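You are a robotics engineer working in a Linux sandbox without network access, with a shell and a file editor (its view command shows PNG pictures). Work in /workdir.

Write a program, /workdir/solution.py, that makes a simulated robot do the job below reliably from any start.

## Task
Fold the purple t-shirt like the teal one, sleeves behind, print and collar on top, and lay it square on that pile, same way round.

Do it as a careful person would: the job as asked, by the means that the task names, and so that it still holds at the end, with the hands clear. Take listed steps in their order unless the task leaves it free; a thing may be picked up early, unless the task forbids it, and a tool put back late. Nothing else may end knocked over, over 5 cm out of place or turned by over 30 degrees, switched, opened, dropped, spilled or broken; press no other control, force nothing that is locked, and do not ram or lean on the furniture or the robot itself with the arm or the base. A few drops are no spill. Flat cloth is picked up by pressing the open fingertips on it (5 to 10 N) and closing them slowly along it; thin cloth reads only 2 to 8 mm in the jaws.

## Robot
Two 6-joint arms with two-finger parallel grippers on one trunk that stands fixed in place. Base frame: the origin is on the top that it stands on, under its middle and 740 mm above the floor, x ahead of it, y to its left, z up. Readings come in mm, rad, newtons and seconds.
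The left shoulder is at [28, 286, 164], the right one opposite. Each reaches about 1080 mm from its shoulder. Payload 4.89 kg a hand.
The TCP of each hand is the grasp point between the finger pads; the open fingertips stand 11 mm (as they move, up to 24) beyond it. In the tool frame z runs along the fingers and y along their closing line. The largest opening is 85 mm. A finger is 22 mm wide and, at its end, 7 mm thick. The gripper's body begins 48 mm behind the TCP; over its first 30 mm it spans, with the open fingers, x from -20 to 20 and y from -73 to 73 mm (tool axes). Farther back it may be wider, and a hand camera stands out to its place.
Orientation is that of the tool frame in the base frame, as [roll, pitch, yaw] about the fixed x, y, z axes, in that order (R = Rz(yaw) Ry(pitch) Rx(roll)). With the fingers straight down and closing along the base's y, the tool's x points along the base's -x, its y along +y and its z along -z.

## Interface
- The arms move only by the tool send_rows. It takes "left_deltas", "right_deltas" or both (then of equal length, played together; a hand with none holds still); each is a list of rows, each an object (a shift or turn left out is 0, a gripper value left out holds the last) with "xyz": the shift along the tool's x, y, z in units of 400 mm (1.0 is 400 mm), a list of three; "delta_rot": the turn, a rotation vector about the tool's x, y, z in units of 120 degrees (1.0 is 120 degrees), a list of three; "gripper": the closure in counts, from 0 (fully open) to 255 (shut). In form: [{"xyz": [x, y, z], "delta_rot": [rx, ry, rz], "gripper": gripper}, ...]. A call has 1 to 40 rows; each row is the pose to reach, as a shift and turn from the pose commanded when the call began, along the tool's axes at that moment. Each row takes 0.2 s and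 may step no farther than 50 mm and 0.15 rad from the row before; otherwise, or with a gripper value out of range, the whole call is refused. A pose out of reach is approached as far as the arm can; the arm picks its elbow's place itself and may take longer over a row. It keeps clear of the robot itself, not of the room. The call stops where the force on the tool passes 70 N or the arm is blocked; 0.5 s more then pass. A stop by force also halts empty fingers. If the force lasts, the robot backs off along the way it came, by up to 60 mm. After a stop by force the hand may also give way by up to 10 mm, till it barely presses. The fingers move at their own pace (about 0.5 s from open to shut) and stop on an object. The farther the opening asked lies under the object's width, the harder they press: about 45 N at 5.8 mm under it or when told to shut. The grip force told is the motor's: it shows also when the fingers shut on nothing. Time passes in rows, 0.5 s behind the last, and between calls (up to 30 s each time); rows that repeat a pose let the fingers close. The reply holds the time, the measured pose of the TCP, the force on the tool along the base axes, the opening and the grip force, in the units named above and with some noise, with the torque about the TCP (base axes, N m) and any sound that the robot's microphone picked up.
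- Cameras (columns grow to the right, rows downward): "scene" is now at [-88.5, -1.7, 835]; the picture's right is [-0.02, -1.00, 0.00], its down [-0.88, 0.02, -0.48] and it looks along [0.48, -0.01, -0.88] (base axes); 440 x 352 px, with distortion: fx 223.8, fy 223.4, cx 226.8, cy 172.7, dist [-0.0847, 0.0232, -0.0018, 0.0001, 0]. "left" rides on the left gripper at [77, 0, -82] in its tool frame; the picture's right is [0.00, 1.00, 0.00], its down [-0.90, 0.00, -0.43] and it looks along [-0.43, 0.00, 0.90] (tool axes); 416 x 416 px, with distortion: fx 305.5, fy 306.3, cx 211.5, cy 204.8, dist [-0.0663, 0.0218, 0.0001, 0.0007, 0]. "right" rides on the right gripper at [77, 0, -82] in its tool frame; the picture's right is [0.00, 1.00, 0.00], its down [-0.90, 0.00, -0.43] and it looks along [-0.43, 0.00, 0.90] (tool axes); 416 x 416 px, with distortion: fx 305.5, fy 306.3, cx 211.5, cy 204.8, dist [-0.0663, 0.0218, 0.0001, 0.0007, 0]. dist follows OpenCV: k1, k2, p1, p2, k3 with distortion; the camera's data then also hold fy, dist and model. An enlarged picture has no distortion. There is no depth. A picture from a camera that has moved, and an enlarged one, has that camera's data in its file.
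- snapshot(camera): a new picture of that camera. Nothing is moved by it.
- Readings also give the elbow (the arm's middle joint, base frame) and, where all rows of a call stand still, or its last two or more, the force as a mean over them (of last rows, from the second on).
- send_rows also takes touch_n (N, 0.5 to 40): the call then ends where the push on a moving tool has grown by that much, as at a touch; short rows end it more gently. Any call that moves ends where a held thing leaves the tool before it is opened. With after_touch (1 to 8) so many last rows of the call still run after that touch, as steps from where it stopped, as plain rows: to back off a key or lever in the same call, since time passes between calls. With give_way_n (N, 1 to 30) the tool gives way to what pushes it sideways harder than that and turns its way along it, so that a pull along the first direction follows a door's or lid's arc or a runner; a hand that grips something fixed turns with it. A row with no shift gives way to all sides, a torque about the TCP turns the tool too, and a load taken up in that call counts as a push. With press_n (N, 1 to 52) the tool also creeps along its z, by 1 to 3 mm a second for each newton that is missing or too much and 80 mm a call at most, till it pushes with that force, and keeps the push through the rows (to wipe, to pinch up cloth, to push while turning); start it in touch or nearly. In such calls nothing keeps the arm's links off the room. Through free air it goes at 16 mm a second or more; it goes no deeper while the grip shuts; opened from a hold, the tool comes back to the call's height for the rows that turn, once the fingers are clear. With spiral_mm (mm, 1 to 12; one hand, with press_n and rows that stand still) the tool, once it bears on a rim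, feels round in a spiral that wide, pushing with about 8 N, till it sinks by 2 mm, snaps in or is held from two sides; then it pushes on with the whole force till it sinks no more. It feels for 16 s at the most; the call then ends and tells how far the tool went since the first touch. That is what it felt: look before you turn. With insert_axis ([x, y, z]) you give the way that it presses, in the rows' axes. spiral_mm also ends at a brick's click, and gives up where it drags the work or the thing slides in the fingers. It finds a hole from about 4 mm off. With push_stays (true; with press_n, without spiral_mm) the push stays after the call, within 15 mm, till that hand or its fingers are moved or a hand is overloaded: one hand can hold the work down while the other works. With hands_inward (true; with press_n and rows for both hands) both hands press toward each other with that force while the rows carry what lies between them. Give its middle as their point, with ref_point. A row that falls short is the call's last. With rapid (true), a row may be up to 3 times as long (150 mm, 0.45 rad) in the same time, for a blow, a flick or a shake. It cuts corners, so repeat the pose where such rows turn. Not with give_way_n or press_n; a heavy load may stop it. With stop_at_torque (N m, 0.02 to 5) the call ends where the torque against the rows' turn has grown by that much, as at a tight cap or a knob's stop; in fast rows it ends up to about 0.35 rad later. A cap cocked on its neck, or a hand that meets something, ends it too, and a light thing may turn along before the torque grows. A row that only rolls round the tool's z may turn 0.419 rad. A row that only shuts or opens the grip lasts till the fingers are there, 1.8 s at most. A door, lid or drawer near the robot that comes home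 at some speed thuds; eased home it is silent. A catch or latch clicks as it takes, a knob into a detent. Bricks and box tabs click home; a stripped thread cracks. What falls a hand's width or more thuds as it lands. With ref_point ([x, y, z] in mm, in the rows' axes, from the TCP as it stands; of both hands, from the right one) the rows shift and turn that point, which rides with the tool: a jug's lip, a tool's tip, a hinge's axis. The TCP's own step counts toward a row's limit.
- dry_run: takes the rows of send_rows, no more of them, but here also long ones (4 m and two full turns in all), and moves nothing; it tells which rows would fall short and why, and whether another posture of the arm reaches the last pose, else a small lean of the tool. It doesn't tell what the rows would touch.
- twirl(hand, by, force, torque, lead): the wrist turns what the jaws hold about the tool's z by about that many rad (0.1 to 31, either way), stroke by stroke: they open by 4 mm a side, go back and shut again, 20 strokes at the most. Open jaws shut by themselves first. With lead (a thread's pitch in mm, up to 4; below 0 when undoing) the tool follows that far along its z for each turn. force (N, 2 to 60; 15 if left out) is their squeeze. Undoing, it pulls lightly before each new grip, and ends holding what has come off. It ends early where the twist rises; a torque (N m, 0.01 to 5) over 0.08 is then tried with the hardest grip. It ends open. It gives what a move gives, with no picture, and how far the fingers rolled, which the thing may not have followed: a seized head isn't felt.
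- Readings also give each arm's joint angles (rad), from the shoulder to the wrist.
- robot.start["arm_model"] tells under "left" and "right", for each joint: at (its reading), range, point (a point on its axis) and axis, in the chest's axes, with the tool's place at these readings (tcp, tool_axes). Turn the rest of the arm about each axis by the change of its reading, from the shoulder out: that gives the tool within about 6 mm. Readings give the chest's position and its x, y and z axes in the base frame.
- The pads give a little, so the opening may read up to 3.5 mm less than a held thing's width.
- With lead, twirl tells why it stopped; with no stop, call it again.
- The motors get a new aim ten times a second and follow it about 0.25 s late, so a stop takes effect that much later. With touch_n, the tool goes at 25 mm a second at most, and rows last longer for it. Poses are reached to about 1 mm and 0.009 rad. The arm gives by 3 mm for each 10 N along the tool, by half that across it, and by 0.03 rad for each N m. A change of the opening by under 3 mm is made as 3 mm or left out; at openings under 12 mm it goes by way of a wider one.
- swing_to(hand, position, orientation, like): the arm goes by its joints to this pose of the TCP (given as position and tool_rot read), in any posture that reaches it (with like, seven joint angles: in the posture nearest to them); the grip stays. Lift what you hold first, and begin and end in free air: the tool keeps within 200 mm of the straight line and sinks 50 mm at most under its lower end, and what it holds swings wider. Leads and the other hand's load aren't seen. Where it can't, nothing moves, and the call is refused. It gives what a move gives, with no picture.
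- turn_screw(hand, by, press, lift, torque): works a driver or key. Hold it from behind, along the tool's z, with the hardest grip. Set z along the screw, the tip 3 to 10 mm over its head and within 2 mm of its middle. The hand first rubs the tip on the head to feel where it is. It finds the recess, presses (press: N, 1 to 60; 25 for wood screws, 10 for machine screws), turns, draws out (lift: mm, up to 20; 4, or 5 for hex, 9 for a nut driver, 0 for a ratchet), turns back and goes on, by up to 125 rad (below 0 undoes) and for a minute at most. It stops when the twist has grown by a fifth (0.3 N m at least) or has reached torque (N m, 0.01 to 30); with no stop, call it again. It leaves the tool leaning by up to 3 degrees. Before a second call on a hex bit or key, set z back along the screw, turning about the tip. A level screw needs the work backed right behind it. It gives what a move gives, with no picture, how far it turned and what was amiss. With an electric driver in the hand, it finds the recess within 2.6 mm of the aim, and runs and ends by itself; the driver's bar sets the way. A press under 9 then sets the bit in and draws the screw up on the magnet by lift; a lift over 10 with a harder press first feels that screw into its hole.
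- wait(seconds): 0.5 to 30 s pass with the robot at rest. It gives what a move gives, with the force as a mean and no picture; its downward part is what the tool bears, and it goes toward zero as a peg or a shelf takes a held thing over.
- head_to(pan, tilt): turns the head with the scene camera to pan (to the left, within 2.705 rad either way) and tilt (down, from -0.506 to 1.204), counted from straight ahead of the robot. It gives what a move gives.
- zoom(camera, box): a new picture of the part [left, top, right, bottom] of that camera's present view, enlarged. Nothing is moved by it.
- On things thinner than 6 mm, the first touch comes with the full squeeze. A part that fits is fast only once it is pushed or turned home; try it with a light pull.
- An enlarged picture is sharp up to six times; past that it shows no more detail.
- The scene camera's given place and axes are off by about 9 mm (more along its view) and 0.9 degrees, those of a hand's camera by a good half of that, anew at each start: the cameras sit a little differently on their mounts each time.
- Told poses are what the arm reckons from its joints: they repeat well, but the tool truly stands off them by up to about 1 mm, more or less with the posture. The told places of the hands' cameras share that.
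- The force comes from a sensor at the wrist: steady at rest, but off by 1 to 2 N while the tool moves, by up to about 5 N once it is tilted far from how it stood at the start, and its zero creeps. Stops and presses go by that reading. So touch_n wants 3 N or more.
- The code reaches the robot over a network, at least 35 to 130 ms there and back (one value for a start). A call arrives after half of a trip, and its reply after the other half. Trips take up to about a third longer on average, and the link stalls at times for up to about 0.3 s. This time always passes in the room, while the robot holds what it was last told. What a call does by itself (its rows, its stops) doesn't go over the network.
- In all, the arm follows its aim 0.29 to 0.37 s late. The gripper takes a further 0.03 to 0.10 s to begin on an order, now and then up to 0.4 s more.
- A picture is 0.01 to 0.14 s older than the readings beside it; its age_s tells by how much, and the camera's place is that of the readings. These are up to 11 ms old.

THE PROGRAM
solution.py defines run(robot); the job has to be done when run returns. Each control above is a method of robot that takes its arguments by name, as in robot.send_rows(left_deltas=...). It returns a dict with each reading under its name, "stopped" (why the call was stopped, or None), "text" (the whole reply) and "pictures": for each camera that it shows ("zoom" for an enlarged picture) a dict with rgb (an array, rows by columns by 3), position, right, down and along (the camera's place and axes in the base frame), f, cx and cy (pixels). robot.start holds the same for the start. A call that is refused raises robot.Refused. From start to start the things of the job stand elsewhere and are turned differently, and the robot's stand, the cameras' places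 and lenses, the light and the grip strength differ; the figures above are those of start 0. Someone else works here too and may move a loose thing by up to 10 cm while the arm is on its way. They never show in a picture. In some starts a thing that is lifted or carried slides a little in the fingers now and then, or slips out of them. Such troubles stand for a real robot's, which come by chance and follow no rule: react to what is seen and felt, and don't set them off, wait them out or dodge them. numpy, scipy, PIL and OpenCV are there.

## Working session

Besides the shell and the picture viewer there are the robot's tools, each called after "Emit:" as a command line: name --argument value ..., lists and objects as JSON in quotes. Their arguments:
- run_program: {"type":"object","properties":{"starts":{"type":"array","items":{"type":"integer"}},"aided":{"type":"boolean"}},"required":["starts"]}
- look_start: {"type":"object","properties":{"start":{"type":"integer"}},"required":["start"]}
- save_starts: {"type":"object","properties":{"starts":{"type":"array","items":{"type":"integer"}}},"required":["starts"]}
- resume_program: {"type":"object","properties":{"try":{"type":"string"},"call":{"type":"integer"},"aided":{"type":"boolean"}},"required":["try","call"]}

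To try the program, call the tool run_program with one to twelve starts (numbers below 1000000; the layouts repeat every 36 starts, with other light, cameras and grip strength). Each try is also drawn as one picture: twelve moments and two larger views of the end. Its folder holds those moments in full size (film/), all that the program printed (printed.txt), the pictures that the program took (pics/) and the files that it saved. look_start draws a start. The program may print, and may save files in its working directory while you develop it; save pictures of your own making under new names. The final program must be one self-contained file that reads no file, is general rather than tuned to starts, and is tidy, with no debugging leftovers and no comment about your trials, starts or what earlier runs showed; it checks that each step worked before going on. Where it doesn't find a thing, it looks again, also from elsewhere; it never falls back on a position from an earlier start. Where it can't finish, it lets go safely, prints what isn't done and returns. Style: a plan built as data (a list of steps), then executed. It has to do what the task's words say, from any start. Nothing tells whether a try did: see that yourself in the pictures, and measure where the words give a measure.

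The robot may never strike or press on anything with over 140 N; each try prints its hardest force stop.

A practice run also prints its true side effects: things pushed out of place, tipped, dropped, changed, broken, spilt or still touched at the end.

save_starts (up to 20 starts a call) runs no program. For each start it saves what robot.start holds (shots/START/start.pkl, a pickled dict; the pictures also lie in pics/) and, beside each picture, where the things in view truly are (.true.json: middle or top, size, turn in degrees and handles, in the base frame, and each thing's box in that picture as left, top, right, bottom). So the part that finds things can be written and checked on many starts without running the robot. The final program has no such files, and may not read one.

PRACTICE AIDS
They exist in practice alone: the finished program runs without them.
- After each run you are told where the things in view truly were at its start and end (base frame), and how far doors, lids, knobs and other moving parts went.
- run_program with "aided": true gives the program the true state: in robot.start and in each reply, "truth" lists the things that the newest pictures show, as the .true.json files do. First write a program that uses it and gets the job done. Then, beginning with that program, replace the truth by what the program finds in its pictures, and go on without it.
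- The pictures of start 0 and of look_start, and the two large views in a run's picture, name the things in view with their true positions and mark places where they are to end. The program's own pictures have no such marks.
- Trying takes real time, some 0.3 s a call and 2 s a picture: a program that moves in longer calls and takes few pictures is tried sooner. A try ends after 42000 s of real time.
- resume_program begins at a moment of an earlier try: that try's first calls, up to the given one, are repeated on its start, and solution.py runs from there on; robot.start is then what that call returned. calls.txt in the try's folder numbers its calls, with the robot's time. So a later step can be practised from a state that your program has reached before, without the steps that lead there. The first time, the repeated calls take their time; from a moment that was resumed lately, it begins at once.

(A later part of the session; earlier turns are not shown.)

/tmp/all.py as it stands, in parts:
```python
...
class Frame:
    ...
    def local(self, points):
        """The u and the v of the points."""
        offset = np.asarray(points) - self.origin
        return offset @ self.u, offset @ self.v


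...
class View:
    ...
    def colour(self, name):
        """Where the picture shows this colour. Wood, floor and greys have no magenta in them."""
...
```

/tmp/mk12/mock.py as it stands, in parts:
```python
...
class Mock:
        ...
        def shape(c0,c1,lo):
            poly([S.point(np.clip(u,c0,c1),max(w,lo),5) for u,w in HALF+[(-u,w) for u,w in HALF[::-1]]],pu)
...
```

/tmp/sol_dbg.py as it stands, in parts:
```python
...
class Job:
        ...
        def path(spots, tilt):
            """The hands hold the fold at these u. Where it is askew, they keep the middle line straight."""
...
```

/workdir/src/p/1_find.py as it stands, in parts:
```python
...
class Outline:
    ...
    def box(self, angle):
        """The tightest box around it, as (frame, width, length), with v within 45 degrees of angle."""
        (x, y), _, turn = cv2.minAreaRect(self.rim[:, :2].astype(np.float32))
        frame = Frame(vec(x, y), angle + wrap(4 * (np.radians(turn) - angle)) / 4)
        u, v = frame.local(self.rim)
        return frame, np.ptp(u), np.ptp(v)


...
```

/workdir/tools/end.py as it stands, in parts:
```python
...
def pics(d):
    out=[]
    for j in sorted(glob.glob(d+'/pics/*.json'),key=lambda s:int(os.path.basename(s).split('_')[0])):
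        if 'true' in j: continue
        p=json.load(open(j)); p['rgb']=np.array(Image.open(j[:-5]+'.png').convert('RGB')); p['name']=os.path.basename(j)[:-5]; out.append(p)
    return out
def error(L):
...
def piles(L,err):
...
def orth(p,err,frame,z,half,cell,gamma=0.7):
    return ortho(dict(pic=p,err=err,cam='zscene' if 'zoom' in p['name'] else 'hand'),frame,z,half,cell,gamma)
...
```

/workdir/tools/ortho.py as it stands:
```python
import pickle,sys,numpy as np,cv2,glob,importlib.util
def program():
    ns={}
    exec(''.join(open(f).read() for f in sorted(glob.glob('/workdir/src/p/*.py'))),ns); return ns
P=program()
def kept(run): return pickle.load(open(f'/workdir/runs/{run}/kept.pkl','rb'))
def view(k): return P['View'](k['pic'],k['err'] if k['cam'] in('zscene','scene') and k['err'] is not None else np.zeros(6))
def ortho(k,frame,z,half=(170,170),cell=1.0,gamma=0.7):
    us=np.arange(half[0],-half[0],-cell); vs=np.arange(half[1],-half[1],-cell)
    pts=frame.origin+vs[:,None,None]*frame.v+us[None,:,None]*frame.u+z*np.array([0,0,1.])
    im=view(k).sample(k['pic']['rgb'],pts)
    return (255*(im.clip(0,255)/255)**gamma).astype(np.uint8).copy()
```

Emit:
run_program --starts '[156,157,158,159,160,161,162,163,164,165,166,167]'

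```text
start 156: the program ran to its end; ended at 186 s after 135 calls; force stops 0; side effects: none; picture: runs/032_start156/film.png
truly, at the start (base frame, mm): purple t-shirt middle [270.0, -157.0, 24.0], its own corners (two of the hem, then the upper outer ends) [[299.0, -148.0, 1.0], [276.0, -137.0, 1.0], [222.0, -182.0, 1.0], [282.0, -75.0, 7.0]], the middle of its top edge [272.0, -217.0, 10.0], 23% lying open; folded teal t-shirt middle [207.0, 218.0, 31.0], turned 71.0 degrees
truly, at the end (base frame, mm): purple t-shirt middle [234.0, 210.0, 57.0], its own corners (two of the hem, then the upper outer ends) [[129.0, 195.0, 47.0], [151.0, 303.0, 50.0], [252.0, 222.0, 62.0], [215.0, 241.0, 46.0]], the middle of its top edge [122.0, 258.0, 45.0], 27% lying open
The purple t-shirt lies folded on the pile.

start 157: the program ran to its end; ended at 225 s after 132 calls; force stops 0; side effects: none; picture: runs/032_start157/film.png
truly, at the start (base frame, mm): purple t-shirt middle [236.0, -50.0, 24.0], its own corners (two of the hem, then the upper outer ends) [[262.0, -34.0, 1.0], [237.0, -29.0, 1.0], [197.0, -88.0, 1.0], [225.0, 32.0, 7.0]], the middle of its top edge [256.0, -107.0, 10.0], 23% lying open; folded teal t-shirt middle [198.0, 222.0, 31.0], turned 95.0 degrees; folded yellow t-shirt middle [198.0, 215.0, 10.0], turned 93.0 degrees
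truly, at the end (base frame, mm): purple t-shirt middle [210.0, 222.0, 58.0], its own corners (two of the hem, then the upper outer ends) [[143.0, 146.0, 48.0], [145.0, 280.0, 43.0], [207.0, 223.0, 51.0], [175.0, 244.0, 52.0]], the middle of its top edge [82.0, 214.0, 43.0], 28% lying open
The purple t-shirt lies folded on the pile.

start 158: the program ran to its end; ended at 184 s after 101 calls; force stops 0; side effects: none; picture: runs/032_start158/film.png
truly, at the start (base frame, mm): purple t-shirt middle [430.0, -115.0, 24.0], its own corners (two of the hem, then the upper outer ends) [[459.0, -103.0, 1.0], [435.0, -94.0, 1.0], [385.0, -144.0, 1.0], [436.0, -32.0, 7.0]], the middle of its top edge [438.0, -175.0, 10.0], 23% lying open; folded teal t-shirt middle [314.0, 315.0, 31.0], turned 70.0 degrees; folded yellow t-shirt middle [316.0, 308.0, 10.0], turned 68.0 degrees
truly, at the end (base frame, mm): purple t-shirt middle [325.0, 310.0, 58.0], its own corners (two of the hem, then the upper outer ends) [[222.0, 301.0, 43.0], [289.0, 367.0, 43.0], [286.0, 300.0, 56.0], [323.0, 367.0, 63.0]], the middle of its top edge [201.0, 355.0, 39.0], 28% lying open
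The purple t-shirt lies folded on the pile.

start 159: the program ran to its end; ended at 1729 s after 1047 calls; force stops 0; side effects: none; picture: runs/032_start159/film.png
truly, at the start (base frame, mm): purple t-shirt middle [229.0, -34.0, 24.0], its own corners (two of the hem, then the upper outer ends) [[259.0, -28.0, 1.0], [237.0, -15.0, 1.0], [179.0, -56.0, 1.0], [248.0, 46.0, 7.0]], the middle of its top edge [227.0, -95.0, 10.0], 23% lying open
truly, at the end (base frame, mm): purple t-shirt middle [190.0, -141.0, 22.0], its own corners (two of the hem, then the upper outer ends) [[178.0, 78.0, 17.0], [197.0, -24.0, 4.0], [190.0, -135.0, 25.0], [332.0, -82.0, 6.0]], the middle of its top edge [168.0, -205.0, 2.0], 29% lying open
Could not see it lie square, print up: the shirt does not lie square on the pile.
Could not see the hem lie flat: the hem does not lie flat.
Could not see the hem lie flat: the shirt has no straight end.
Could not see it lie face down: the shirt lies face up, so the hands have to swap sleeves.
Could not see the hem lie flat: the hem does not lie flat.
Could not see the hem lie flat: the shirt has no straight end.
Could not see the hem lie flat: the hem does not lie flat.
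Could not lift the shirt: the cloth slipped out of the left hand.
Could not see it lie face down: the shirt lies face up, so the hands have to swap sleeves.
Could not see the hem lie flat: the hem does not lie flat.
Could not lift the shirt: a move fell short (out of reach).
Could not see the hem lie flat: the hem does not lie flat.
Could not see the hem lie flat: the hem does not lie flat.
Could not see the hem lie flat: the hem does not lie flat.
Could not see it lie face down: the shirt lies face up, so the hands have to swap sleeves.
Could not see the hem lie flat: the hem does not lie flat.
Could not see the hem lie flat: the shirt has no straight end.
Could not see the hem lie flat: the shirt has no straight end.
Could not see the hem lie flat: the hem does not lie flat.
Could not see the hem lie flat: the hem does not lie flat.
Could not see the hem lie flat: the shirt has no straight end.
Not done: see the hem lie flat; lay it on its face; see it lie face down; see it lie spread; fold in the left side; see the left side folded; fold in the right side; see both sides folded; fold up the hem; see the packet's size; lay it on the pile; see it lie square, print up.

start 160: the program ran to its end; ended at 202 s after 120 calls; force stops 0; side effects: none; picture: runs/032_start160/film.png
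truly, at the start (base frame, mm): purple t-shirt middle [245.0, 20.0, 24.0], its own corners (two of the hem, then the upper outer ends) [[275.0, 15.0, 1.0], [259.0, 35.0, 1.0], [190.0, 18.0, 1.0], [291.0, 88.0, 7.0]], the middle of its top edge [221.0, -36.0, 10.0], 24% lying open; folded teal t-shirt middle [303.0, 352.0, 31.0], turned 116.0 degrees; folded yellow t-shirt middle [307.0, 352.0, 10.0], turned 113.0 degrees
truly, at the end (base frame, mm): purple t-shirt middle [317.0, 365.0, 57.0], its own corners (two of the hem, then the upper outer ends) [[286.0, 285.0, 44.0], [239.0, 392.0, 46.0], [272.0, 318.0, 55.0], [269.0, 379.0, 48.0]], the middle of its top edge [182.0, 323.0, 39.0], 31% lying open
The purple t-shirt lies folded on the pile.

start 161: the program ran to its end; ended at 181 s after 119 calls; force stops 0; side effects: none; picture: runs/032_start161/film.png
truly, at the start (base frame, mm): purple t-shirt middle [314.0, -7.0, 24.0], its own corners (two of the hem, then the upper outer ends) [[344.0, -12.0, 1.0], [328.0, 8.0, 1.0], [259.0, -9.0, 1.0], [361.0, 61.0, 7.0]], the middle of its top edge [289.0, -62.0, 10.0], 23% lying open; folded teal t-shirt middle [319.0, 313.0, 31.0], turned 105.0 degrees; folded yellow t-shirt middle [320.0, 304.0, 10.0], turned 102.0 degrees
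truly, at the end (base frame, mm): purple t-shirt middle [338.0, 320.0, 57.0], its own corners (two of the hem, then the upper outer ends) [[276.0, 256.0, 43.0], [240.0, 355.0, 43.0], [294.0, 276.0, 62.0], [294.0, 349.0, 48.0]], the middle of its top edge [220.0, 284.0, 43.0], 28% lying open; folded teal t-shirt middle [319.0, 313.0, 31.0], turned 105.0 degrees
The purple t-shirt lies folded on the pile.

start 162: the program ran to its end; ended at 295 s after 184 calls; force stops 0; side effects: none; picture: runs/032_start162/film.png
truly, at the start (base frame, mm): purple t-shirt middle [121.0, 156.0, 24.0], its own corners (two of the hem, then the upper outer ends) [[97.0, 137.0, 1.0], [122.0, 135.0, 1.0], [157.0, 197.0, 1.0], [140.0, 75.0, 7.0]], the middle of its top edge [96.0, 211.0, 10.0], 23% lying open; folded teal t-shirt middle [269.0, -278.0, 31.0], turned -121.0 degrees; folded yellow t-shirt middle [267.0, -269.0, 10.0], turned -123.0 degrees
truly, at the end (base frame, mm): purple t-shirt middle [251.0, -271.0, 56.0], its own corners (two of the hem, then the upper outer ends) [[327.0, -274.0, 43.0], [286.0, -369.0, 49.0], [299.0, -270.0, 63.0], [278.0, -327.0, 60.0]], the middle of its top edge [357.0, -331.0, 43.0], 29% lying open
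Could not see the hem lie flat: the shirt has no straight end.
Could not see the hem lie flat: the shirt has no straight end.
The purple t-shirt lies folded on the pile.

start 163: the program ran to its end; ended at 181 s after 102 calls; force stops 0; side effects: none; picture: runs/032_start163/film.png
truly, at the start (base frame, mm): purple t-shirt middle [271.0, 21.0, 24.0], its own corners (two of the hem, then the upper outer ends) [[300.0, 29.0, 1.0], [278.0, 41.0, 1.0], [222.0, -3.0, 1.0], [285.0, 103.0, 7.0]], the middle of its top edge [272.0, -39.0, 10.0], 24% lying open; folded teal t-shirt middle [294.0, 344.0, 31.0], turned 73.0 degrees; folded yellow t-shirt middle [296.0, 340.0, 10.0], turned 70.0 degrees
truly, at the end (base frame, mm): purple t-shirt middle [323.0, 336.0, 57.0], its own corners (two of the hem, then the upper outer ends) [[232.0, 312.0, 43.0], [244.0, 424.0, 53.0], [281.0, 301.0, 61.0], [303.0, 378.0, 51.0]], the middle of its top edge [214.0, 375.0, 43.0], 27% lying open
The purple t-shirt lies folded on the pile.

start 164: the program ran to its end; ended at 165 s after 105 calls; force stops 0; side effects: none; picture: runs/032_start164/film.png
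truly, at the start (base frame, mm): purple t-shirt middle [369.0, -79.0, 24.0], its own corners (two of the hem, then the upper outer ends) [[398.0, -67.0, 1.0], [374.0, -58.0, 1.0], [324.0, -109.0, 1.0], [373.0, 4.0, 7.0]], the middle of its top edge [378.0, -139.0, 10.0], 23% lying open; folded teal t-shirt middle [421.0, 305.0, 31.0], turned 89.0 degrees; folded yellow t-shirt middle [423.0, 304.0, 10.0], turned 86.0 degrees
truly, at the end (base frame, mm): purple t-shirt middle [432.0, 302.0, 58.0], its own corners (two of the hem, then the upper outer ends) [[351.0, 246.0, 45.0], [360.0, 351.0, 50.0], [386.0, 290.0, 63.0], [384.0, 314.0, 61.0]], the middle of its top edge [300.0, 304.0, 34.0], 29% lying open; folded teal t-shirt middle [421.0, 305.0, 31.0], turned 89.0 degrees; folded yellow t-shirt middle [423.0, 304.0, 10.0], turned 86.0 degrees
The purple t-shirt lies folded on the pile.

start 165: the program ran to its end; ended at 193 s after 117 calls; force stops 0; side effects: none; picture: runs/032_start165/film.png
truly, at the start (base frame, mm): purple t-shirt middle [131.0, 156.0, 24.0], its own corners (two of the hem, then the upper outer ends) [[106.0, 139.0, 1.0], [131.0, 136.0, 1.0], [167.0, 196.0, 1.0], [146.0, 75.0, 7.0]], the middle of its top edge [108.0, 213.0, 10.0], 24% lying open; folded teal t-shirt middle [250.0, -231.0, 31.0], turned -107.0 degrees
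truly, at the end (base frame, mm): purple t-shirt middle [232.0, -226.0, 58.0], its own corners (two of the hem, then the upper outer ends) [[330.0, -193.0, 45.0], [283.0, -311.0, 43.0], [288.0, -235.0, 67.0], [267.0, -278.0, 66.0]], the middle of its top edge [353.0, -269.0, 43.0], 29% lying open
The purple t-shirt lies folded on the pile.

start 166: the program ran to its end; ended at 184 s after 104 calls; force stops 0; side effects: none; picture: runs/032_start166/film.png
truly, at the start (base frame, mm): purple t-shirt middle [340.0, -122.0, 24.0], its own corners (two of the hem, then the upper outer ends) [[371.0, -122.0, 1.0], [352.0, -105.0, 1.0], [287.0, -132.0, 1.0], [376.0, -47.0, 7.0]], the middle of its top edge [325.0, -181.0, 10.0], 23% lying open; folded teal t-shirt middle [285.0, 262.0, 31.0], turned 77.0 degrees; folded yellow t-shirt middle [287.0, 261.0, 10.0], turned 75.0 degrees
truly, at the end (base frame, mm): purple t-shirt middle [293.0, 258.0, 56.0], its own corners (two of the hem, then the upper outer ends) [[198.0, 192.0, 49.0], [255.0, 325.0, 52.0], [245.0, 281.0, 48.0], [251.0, 279.0, 43.0]], the middle of its top edge [166.0, 296.0, 32.0], 32% lying open
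The purple t-shirt lies folded on the pile.

start 167: the program ran to its end; ended at 177 s after 99 calls; force stops 0; side effects: none; picture: runs/032_start167/film.png
truly, at the start (base frame, mm): purple t-shirt middle [366.0, -104.0, 24.0], its own corners (two of the hem, then the upper outer ends) [[395.0, -94.0, 1.0], [372.0, -84.0, 1.0], [320.0, -132.0, 1.0], [374.0, -22.0, 7.0]], the middle of its top edge [372.0, -165.0, 10.0], 24% lying open; folded teal t-shirt middle [273.0, 276.0, 31.0], turned 104.0 degrees; folded yellow t-shirt middle [274.0, 267.0, 10.0], turned 101.0 degrees
truly, at the end (base frame, mm): purple t-shirt middle [288.0, 281.0, 58.0], its own corners (two of the hem, then the upper outer ends) [[232.0, 225.0, 43.0], [211.0, 321.0, 47.0], [269.0, 248.0, 63.0], [253.0, 305.0, 54.0]], the middle of its top edge [157.0, 245.0, 41.0], 29% lying open
The purple t-shirt lies folded on the pile.
```

```bash
cd /workdir && cmp solution.py src/final_032.py && echo same && python3 tools/end.py 032 all 4 && ls runs/032_start159 | head && ls runs/032_start159/pics | wc -l
```

```text
same
156: pile [208. 216.] 73 | 200x224 turn 3 fill 0.86 edges L 15 R -3 top -10 bottom 8 print -13 -13 last 158_zoom
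157: pile [198. 221.] -263 | 193x241 turn 0 fill 0.86 edges L 9 R -4 top 11 bottom 0 print -0 -7 last 157_zoom
158: pile [312. 312.] 72 | 189x249 turn -1 fill 0.90 edges L 1 R -1 top 19 bottom 2 print 6 -3 last 125_zoom
159: pile [210. 233.] 88 | 312x215 turn -18 fill 0.53 edges L 399 R -251 top -16 bottom -11 print 99 99 last 1110_zoom
160: pile [302. 350.] -243 | 206x257 turn -3 fill 0.86 edges L 4 R 12 top 22 bottom 10 print -6 -1 last 144_zoom
161: pile [317. 313.] -253 | 197x241 turn 2 fill 0.89 edges L 2 R 6 top 7 bottom 8 print 10 -11 last 142_zoom
162: pile [ 264. -274.] -120 | 198x224 turn -1 fill 0.89 edges L 0 R 9 top -7 bottom 3 print 5 -2 last 213_zoom
163: pile [293. 342.] 73 | 203x227 turn 6 fill 0.88 edges L 13 R 6 top -14 bottom 20 print -0 -11 last 124_zoom
164: pile [418. 302.] 90 | 185x256 turn 2 fill 0.89 edges L 8 R -7 top 27 bottom 0 print -1 -3 last 126_zoom
165: pile [ 246. -228.] -107 | 192x232 turn -1 fill 0.88 edges L 3 R -0 top 0 bottom 4 print -9 -1 last 142_zoom
166: pile [283. 261.] 78 | 220x254 turn -0 fill 0.87 edges L 21 R 10 top 24 bottom 1 print -5 -1 last 126_zoom
167: pile [270. 276.] -254 | 191x259 turn 0 fill 0.90 edges L 2 R 1 top 21 bottom 9 print 5 -1 last 122_zoom
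calls.txt
film
film.png
pics
printed.txt
solution.py
838
```

View /workdir/view/b.png

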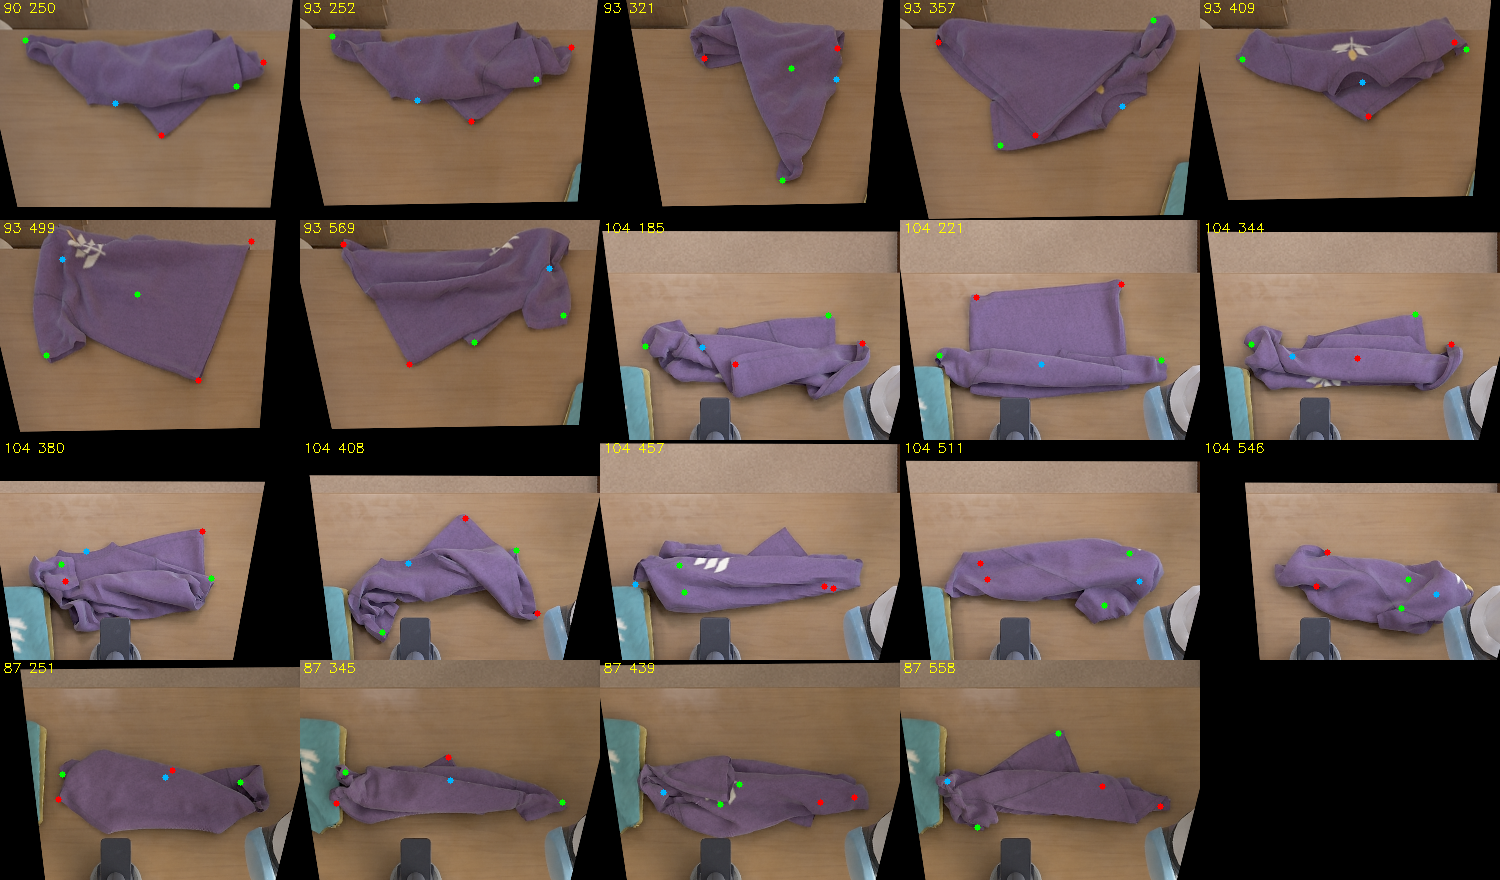

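```bash
cd /workdir && cat tools/end.py | head -70; head -175 runs/032_start159/calls.txt | cut -c1-170
```

```text
import sys; sys.path.insert(0,'/workdir/tools')
from ortho import *
import json,os
from PIL import Image
def pics(d):
    out=[]
    for j in sorted(glob.glob(d+'/pics/*.json'),key=lambda s:int(os.path.basename(s).split('_')[0])):
        if 'true' in j: continue
        p=json.load(open(j)); p['rgb']=np.array(Image.open(j[:-5]+'.png').convert('RGB')); p['name']=os.path.basename(j)[:-5]; out.append(p)
    return out
def error(L):
    Z=[p for p in L if 'zoom' in p['name']][:4]; S=[]; i=0
    for x,y,heading in ((430,200,np.pi/2),(220,130,2.2)):
        for hand in P['HANDS']:
            pos=P['vec'](x,y*P['SIDE'][hand],170); rot=P['leaned'](hand,pos,P['aim'](-heading*P['SIDE'][hand],0.8))
            px,m=P['find_fingertips'](Z[i],pos,rot)
            if m>0.6: S.append((Z[i],pos,px))
            i+=1
    return P['mount_error'](S)
def piles(L,err):
    out=[]
    for p in L:
        if 'zoom' not in p['name'] or p['f']<700: continue
        try:
            q=P['find_pile'](P['View'](p,err))
            if abs(q.width-178)<12 and abs(q.length-219)<12: out.append((p,q))
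        except Exception: pass
    return out
def orth(p,err,frame,z,half,cell,gamma=0.7):
    return ortho(dict(pic=p,err=err,cam='zscene' if 'zoom' in p['name'] else 'hand'),frame,z,half,cell,gamma)
if __name__=='__main__':
    run=sys.argv[1]; ns=sys.argv[2].split(',') if len(sys.argv)>2 and sys.argv[2]!='all' else [d.split('start')[-1] for d in sorted(glob.glob(f'/workdir/runs/{run}_start*'))]
    m=int(sys.argv[3]) if len(sys.argv)>3 else 4; c=float(sys.argv[4]) if len(sys.argv)>4 else 0.8
    A=[]
    for n in ns:
        L=pics(f'/workdir/runs/{run}_start{n}'); err=error(L); Q=piles(L,err); F=Q[-1][1].frame
        p=[p for p in L if 'zoom' in p['name']][-1]
        v=P['View'](p,err); o=P['Outline'](v,v.colour('purple'),62,'s'); f,w,l=o.box(F.angle); u,vv=F.local(o.rim)
        pts=o.GRID[o.lift(P['print_mask'](v,o.middle),75)]
        pu,pv=f.local(pts) if len(pts) else (np.array([99]),np.array([99]))
        print(f"{n}: pile {F.origin[:2].round()} {np.degrees(F.angle)-90:.0f} | {w:.0f}x{l:.0f} turn {np.degrees(P['wrap'](f.angle-F.angle)):.0f} fill {o.area/w/l:.2f} edges L {u.max()-94.5:.0f} R {-u.min()-94.5:.0f} top {vv.max()-114.5:.0f} bottom {-vv.min()-114.5:.0f} print {pu.mean():.0f} {pv.mean():.0f} last {L[-1]['name']}")
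        for q,z in [(p,62)]+([(L[-1],57)] if 'zoom' not in L[-1]['name'] else []):
            im=orth(q,err,F,z,(130,150),c); h,ww=im.shape[:2]
            cv2.rectangle(im,(int(ww/2-94.5/c),int(h/2-114.5/c)),(int(ww/2+94.5/c),int(h/2+114.5/c)),(255,255,0),1)
            cv2.putText(im,n,(3,16),0,0.55,(255,255,0),1); A.append(im)
    A+=[A[0]*0]*(-len(A)%m)
    cv2.imwrite('/workdir/view/b.png',np.vstack([np.hstack(A[i:i+m]) for i in range(0,len(A),m)])[...,::-1])
1 1.2 s head_to
2 1.2 s snapshot
3 4.5 s send_rows
4 4.5 s zoom
5 4.6 s zoom
6 6.5 s send_rows
7 6.6 s zoom
8 6.6 s zoom
9 9.5 s send_rows
10 9.6 s zoom
11 9.6 s zoom
12 9.7 s zoom
13 9.9 s zoom
14 10.0 s zoom
15 12.6 s send_rows
16 12.6 s snapshot
17 14.3 s send_rows
18 14.3 s snapshot
19 14.4 s dry_run
20 16.5 s send_rows
21 19.0 s send_rows
22 26.3 s send_rows
23 29.9 s send_rows
24 35.0 s send_rows
25 35.1 s snapshot
26 36.8 s send_rows
27 36.8 s snapshot
28 38.5 s send_rows
29 38.6 s snapshot
30 40.3 s send_rows
31 40.4 s snapshot
32 41.7 s send_rows
33 43.9 s send_rows
34 47.0 s send_rows
35 51.1 s send_rows
36 53.0 s send_rows
37 55.9 s send_rows
38 56.0 s zoom
39 56.1 s zoom
40 56.1 s zoom
41 56.2 s zoom
42 56.5 s dry_run
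43 56.6 s dry_run
44 59.2 s send_rows
45 61.6 s send_rows
46 63.8 s send_rows
47 68.9 s send_rows
48 73.8 s send_rows
49 75.5 s send_rows
50 78.8 s send_rows
51 78.8 s zoom
52 79.1 s zoom
53 79.3 s zoom
54 79.3 s zoom
55 79.4 s zoom
56 79.5 s zoom
57 79.7 s dry_run
58 79.8 s dry_run
59 79.8 s dry_run
60 79.9 s dry_run
61 83.2 s send_rows
62 85.5 s send_rows
63 92.8 s send_rows
64 95.1 s send_rows
65 96.8 s send_rows
66 100.1 s send_rows
67 100.1 s zoom
68 100.2 s zoom
69 100.3 s zoom
70 100.4 s zoom
71 100.5 s dry_run
72 100.6 s dry_run
73 100.7 s dry_run
74 100.7 s dry_run
75 104.8 s send_rows
76 107.2 s send_rows
77 119.0 s send_rows
78 121.3 s send_rows
79 123.0 s send_rows
80 126.9 s send_rows
81 126.9 s zoom
82 127.0 s zoom
83 127.2 s dry_run
84 127.3 s dry_run
85 127.3 s dry_run
86 127.5 s dry_run
87 127.5 s dry_run
88 131.0 s send_rows
89 133.4 s send_rows
90 140.7 s send_rows
91 145.0 s send_rows
92 145.1 s snapshot
93 145.2 s snapshot
94 146.9 s send_rows
95 148.7 s send_rows
96 150.9 s send_rows
97 151.2 s zoom
98 151.2 s zoom
99 151.6 s dry_run
100 151.6 s dry_run
101 154.5 s send_rows
102 156.9 s send_rows
103 161.2 s send_rows
104 163.7 s send_rows
105 163.7 s zoom
106 163.8 s zoom
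107 167.2 s send_rows
108 171.9 s send_rows
109 173.6 s send_rows
110 176.6 s send_rows
111 176.7 s zoom
112 176.8 s zoom
113 176.9 s dry_run
114 179.4 s send_rows
115 179.4 s snapshot
116 182.1 s send_rows
117 182.2 s zoom
118 182.3 s zoom
119 185.4 s send_rows
120 185.5 s snapshot
121 186.7 s send_rows
122 186.8 s snapshot
123 186.9 s dry_run
124 187.0 s dry_run
125 187.1 s dry_run
126 191.5 s send_rows
127 193.9 s send_rows
128 198.1 s send_rows
129 202.4 s send_rows
130 207.5 s send_rows
131 207.6 s snapshot
132 209.3 s send_rows
133 209.3 s snapshot
134 211.1 s send_rows
135 211.1 s snapshot
136 217.8 s send_rows
137 217.9 s snapshot
138 219.7 s send_rows
139 219.8 s snapshot
140 221.5 s send_rows
141 221.5 s snapshot
142 226.3 s send_rows
143 226.3 s snapshot
144 228.0 s send_rows
145 228.1 s snapshot
146 229.8 s send_rows
147 229.8 s snapshot
148 233.8 s send_rows
149 233.8 s snapshot
150 235.5 s send_rows
151 235.6 s snapshot
152 237.3 s send_rows
153 237.3 s snapshot
154 245.1 s send_rows
155 245.1 s snapshot
156 246.8 s send_rows
157 246.9 s snapshot
158 248.7 s send_rows
159 248.8 s snapshot
160 252.7 s send_rows
161 252.7 s snapshot
162 254.5 s send_rows
163 254.5 s snapshot
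164 256.2 s send_rows
165 256.2 s snapshot
166 262.2 s send_rows
167 262.2 s snapshot
168 263.9 s send_rows
169 264.0 s snapshot
170 265.7 s send_rows
171 265.7 s snapshot
172 267.2 s send_rows
173 267.3 s snapshot
174 268.6 s send_rows
175 270.5 s send_rows
```

View /workdir/runs/032_start159/film.png

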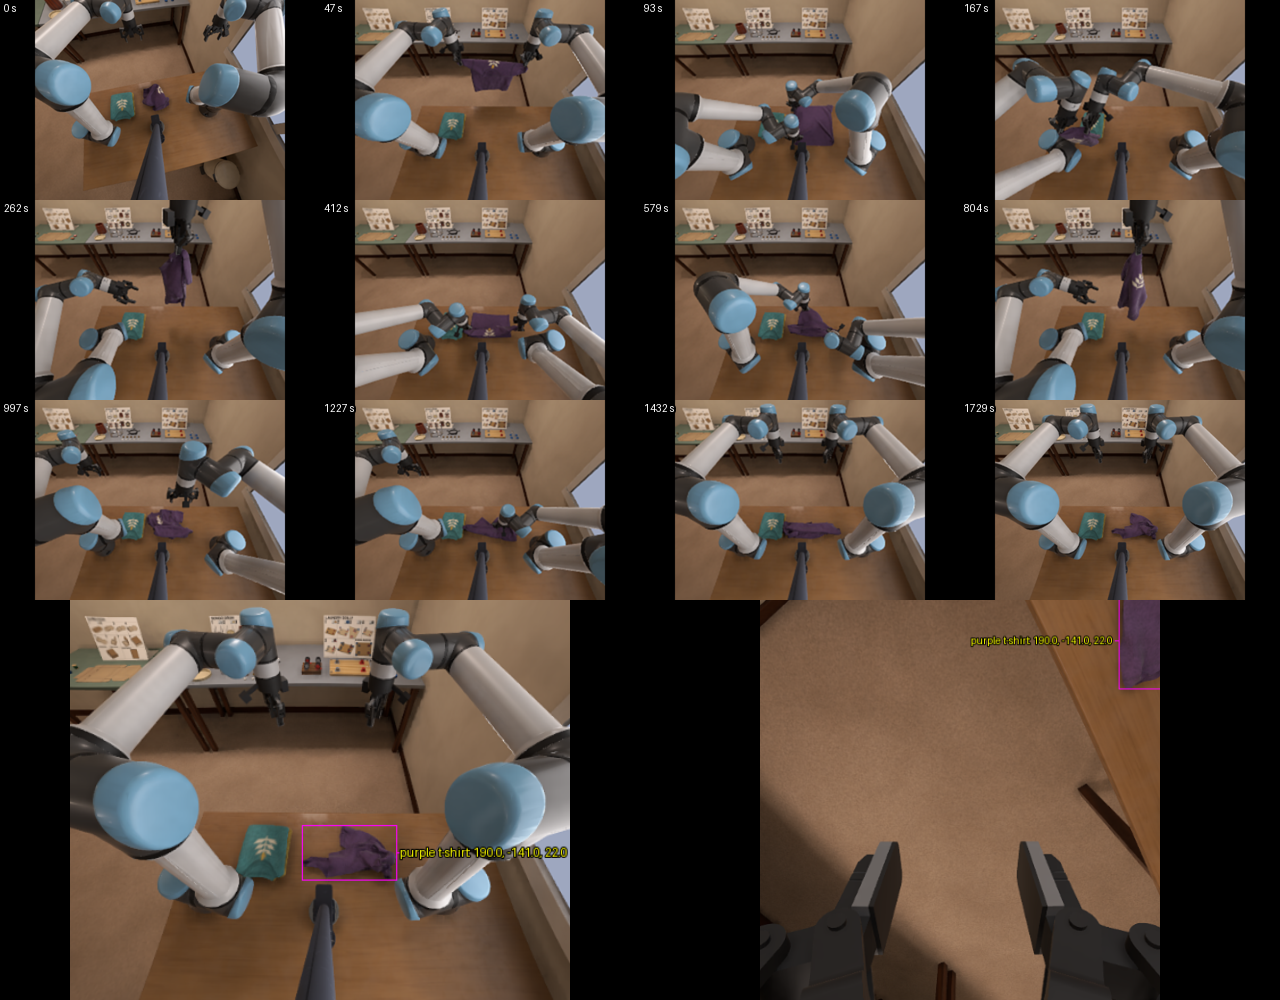

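```bash
cd /workdir && ls runs/032_start159/pics | grep png | sort -n | awk -F_ '$1<145' | tr '\n' ' '; cat tools/lies.py | head -30
```

```text
000_left.png 000_right.png 000_scene.png 002_scene.png 004_zoom.png 005_zoom.png 008_zoom.png 009_zoom.png 011_zoom.png 012_zoom.png 013_zoom.png 014_zoom.png 015_zoom.png 018_right.png 020_right.png 030_left.png 032_left.png 034_left.png 037_left.png 046_zoom.png 047_zoom.png 048_zoom.png 049_zoom.png 062_zoom.png 063_zoom.png 064_zoom.png 065_zoom.png 066_zoom.png 067_zoom.png 081_zoom.png 082_zoom.png 083_zoom.png 084_zoom.png 098_zoom.png 099_zoom.png 110_left.png 111_right.png 116_zoom.png 117_zoom.png 125_zoom.png 126_zoom.png 133_zoom.png 134_zoom.png 137_left.png 139_zoom.png 140_zoom.png 142_right.png import sys; sys.path.insert(0,'/workdir/tools')
from end import *
# lies.py RUN start cols: every close look at the lying shirt, from above
d=f'/workdir/runs/{sys.argv[1]}_start{sys.argv[2]}'; m=int(sys.argv[3]) if len(sys.argv)>3 else 5
lo,hi=(int(a) for a in sys.argv[4].split(':')) if len(sys.argv)>4 else (0,10**6)
L=pics(d); err=error(L); A=[]; F=P['Frame'](P['vec'](300,0),0.0)
for a,b in zip(L,L[1:]):
    if 'zoom' in a['name'] and 'zoom' in b['name'] and int(a['name'].split('_')[0])+1==int(b['name'].split('_')[0]) and a['f']<420 and lo<=int(a['name'].split('_')[0])<=hi:
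        v=P['View'](b,err)
        if v.colour('purple').mean()<0.08: continue
        im=orth(a,err,F,5,(400,310),2.7); im2=orth(b,err,F,5,(400,310),2.7); k=im2.sum(-1)>0; k=cv2.erode(k.astype(np.uint8),np.ones((3,3)))>0; im[k]=im2[k]
        cv2.putText(im,b['name'],(3,14),0,0.45,(255,255,0),1); A.append(im)
A+=[A[0]*0]*(-len(A)%m)
cv2.imwrite('/workdir/view/b.png',np.vstack([np.hstack(A[i:i+m]) for i in range(0,len(A),m)])[...,::-1])
```

```bash
cd /workdir && python3 - <<'E'
import cv2,numpy as np
d='runs/032_start159/pics/'
ns=['047_zoom','065_zoom','082_zoom','099_zoom','110_left','111_right','117_zoom','126_zoom','134_zoom','137_left','140_zoom','142_right']
A=[]
for n in ns:
    im=cv2.imread(d+n+'.png'); s=400/max(im.shape[:2]); im=cv2.resize(im,None,fx=s,fy=s,interpolation=cv2.INTER_AREA)
    im=(255*(im/255.)**0.7).astype(np.uint8)
    c=np.zeros((400,400,3),np.uint8); c[:im.shape[0],:im.shape[1]]=im; cv2.putText(c,n,(3,16),0,0.5,(0,255,255),1); A.append(c)
cv2.imwrite('view/b.png',np.vstack([np.hstack(A[i:i+4]) for i in range(0,12,4)]))
E
```

```text
(no output)
```

View /workdir/view/b.png

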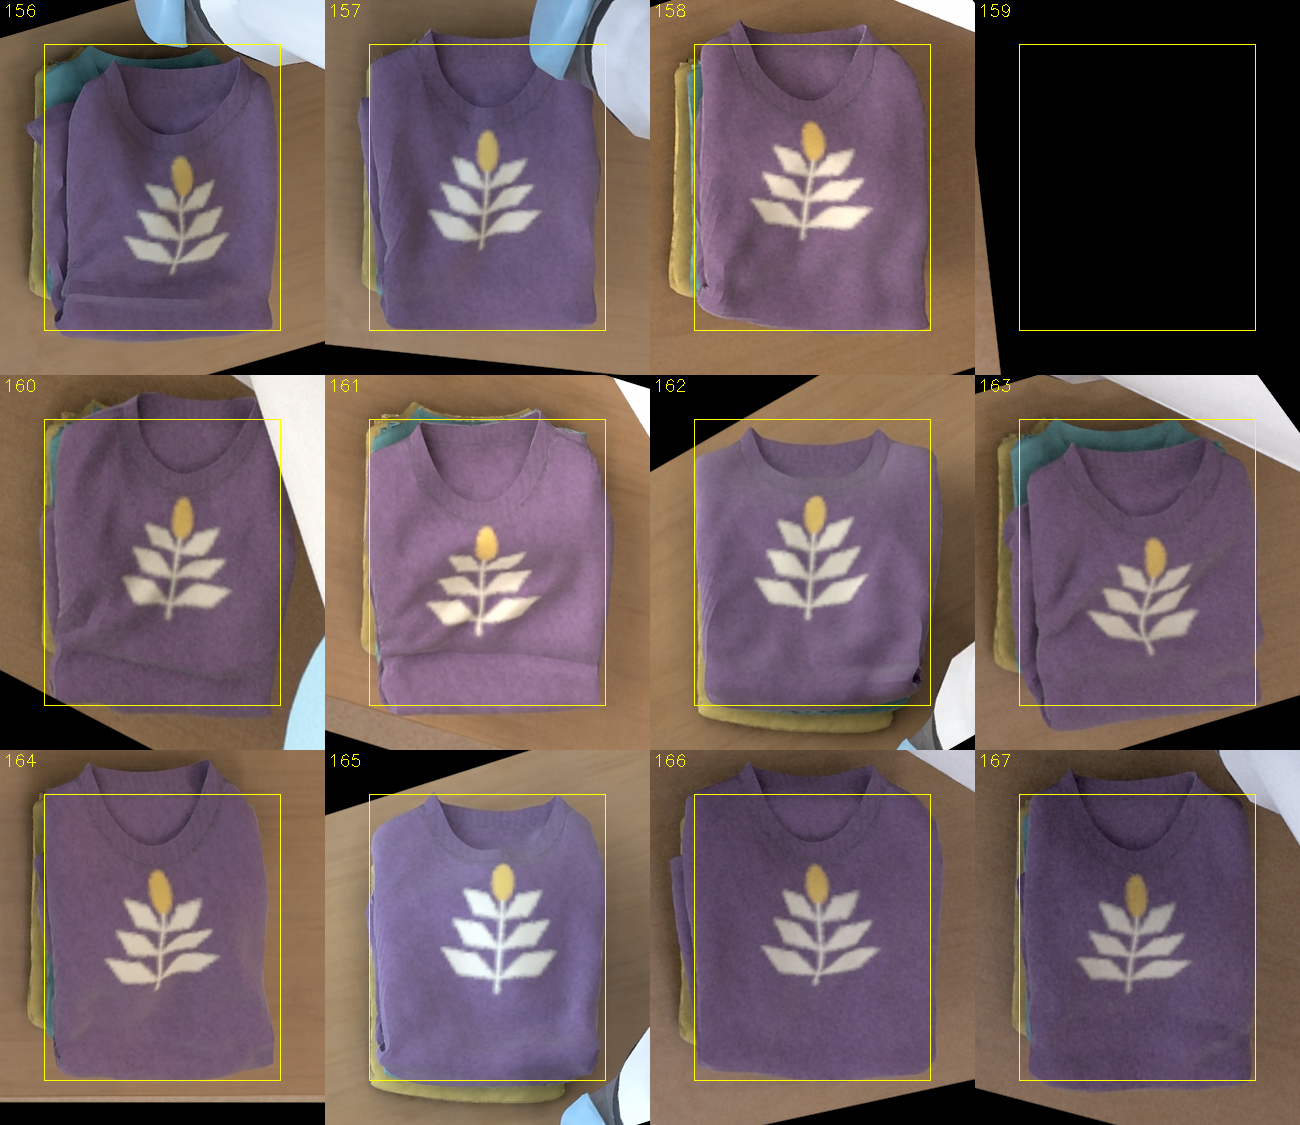

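```bash
cd /workdir && stat -c '%y %n' runs/032_start15[6-9]/calls.txt runs/032_start162/calls.txt runs/032_start159/pics/000_scene.png runs/032_start159/pics/1110_zoom.png runs/032_start159/pics/134_zoom.png; python3 - <<'E'
import sys; sys.path.insert(0,'tools')
from end import *
L=pics('runs/032_start159'); err=error(L)
L0=[p for p in L if int(p['name'].split('_')[0])<=137]
Q=piles(L0,err); pile=Q[-1][1]; F=pile.frame; print([q[0]['name'] for q in Q],F.origin,np.degrees(F.angle))
A=[]
for n,z in (('126_zoom',34),('134_zoom',62),('137_left',57)):
    p=[p for p in L if p['name']==n][0]
    v=P['View'](p,err if 'zoom' in n else np.zeros(6))
    if n!='126_zoom':
        o=P['Outline'](v,v.colour('purple'),z,'s'); f,w,l=o.box(F.angle); u,vv=F.local(o.rim)
        print(n,w,l,np.degrees(f.angle-F.angle),o.area/w/l,u.max()-94.5,-u.min()-94.5,vv.max()-114.5,-vv.min()-114.5)
    c=0.7
    im=orth(p,err,F,z,(150,180),c); h,ww=im.shape[:2]
    cv2.rectangle(im,(int(ww/2-94.5/c),int(h/2-114.5/c)),(int(ww/2+94.5/c),int(h/2+114.5/c)),(255,255,0),1); A.append(im)
cv2.imwrite('view/b.png',np.hstack(A)[...,::-1])
E
```

```text
1970-01-01 00:00:00.000000000 +0000 runs/032_start156/calls.txt
1970-01-01 00:00:00.000000000 +0000 runs/032_start157/calls.txt
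1970-01-01 00:00:00.000000000 +0000 runs/032_start158/calls.txt
1970-01-01 00:00:00.000000000 +0000 runs/032_start159/calls.txt
1970-01-01 00:00:00.000000000 +0000 runs/032_start162/calls.txt
1970-01-01 00:00:00.000000000 +0000 runs/032_start159/pics/000_scene.png
1970-01-01 00:00:00.000000000 +0000 runs/032_start159/pics/1110_zoom.png
1970-01-01 00:00:00.000000000 +0000 runs/032_start159/pics/134_zoom.png
['013_zoom', '049_zoom', '067_zoom', '084_zoom', '126_zoom'] [209.45780945 233.77398682   0.        ] 179.45948028564453
134_zoom 205.27460232845561 234.3988730424232 3.2242949008941593 0.8151059854076957 12.504680248178445 4.071078705216593 -18.652807217556372 25.496091917898525
137_left 201.0 235.5 0.5405197143554651 0.8242228348702348 6.4058932967574975 5.542710831316114 -26.110021789998 32.95330649034014
```

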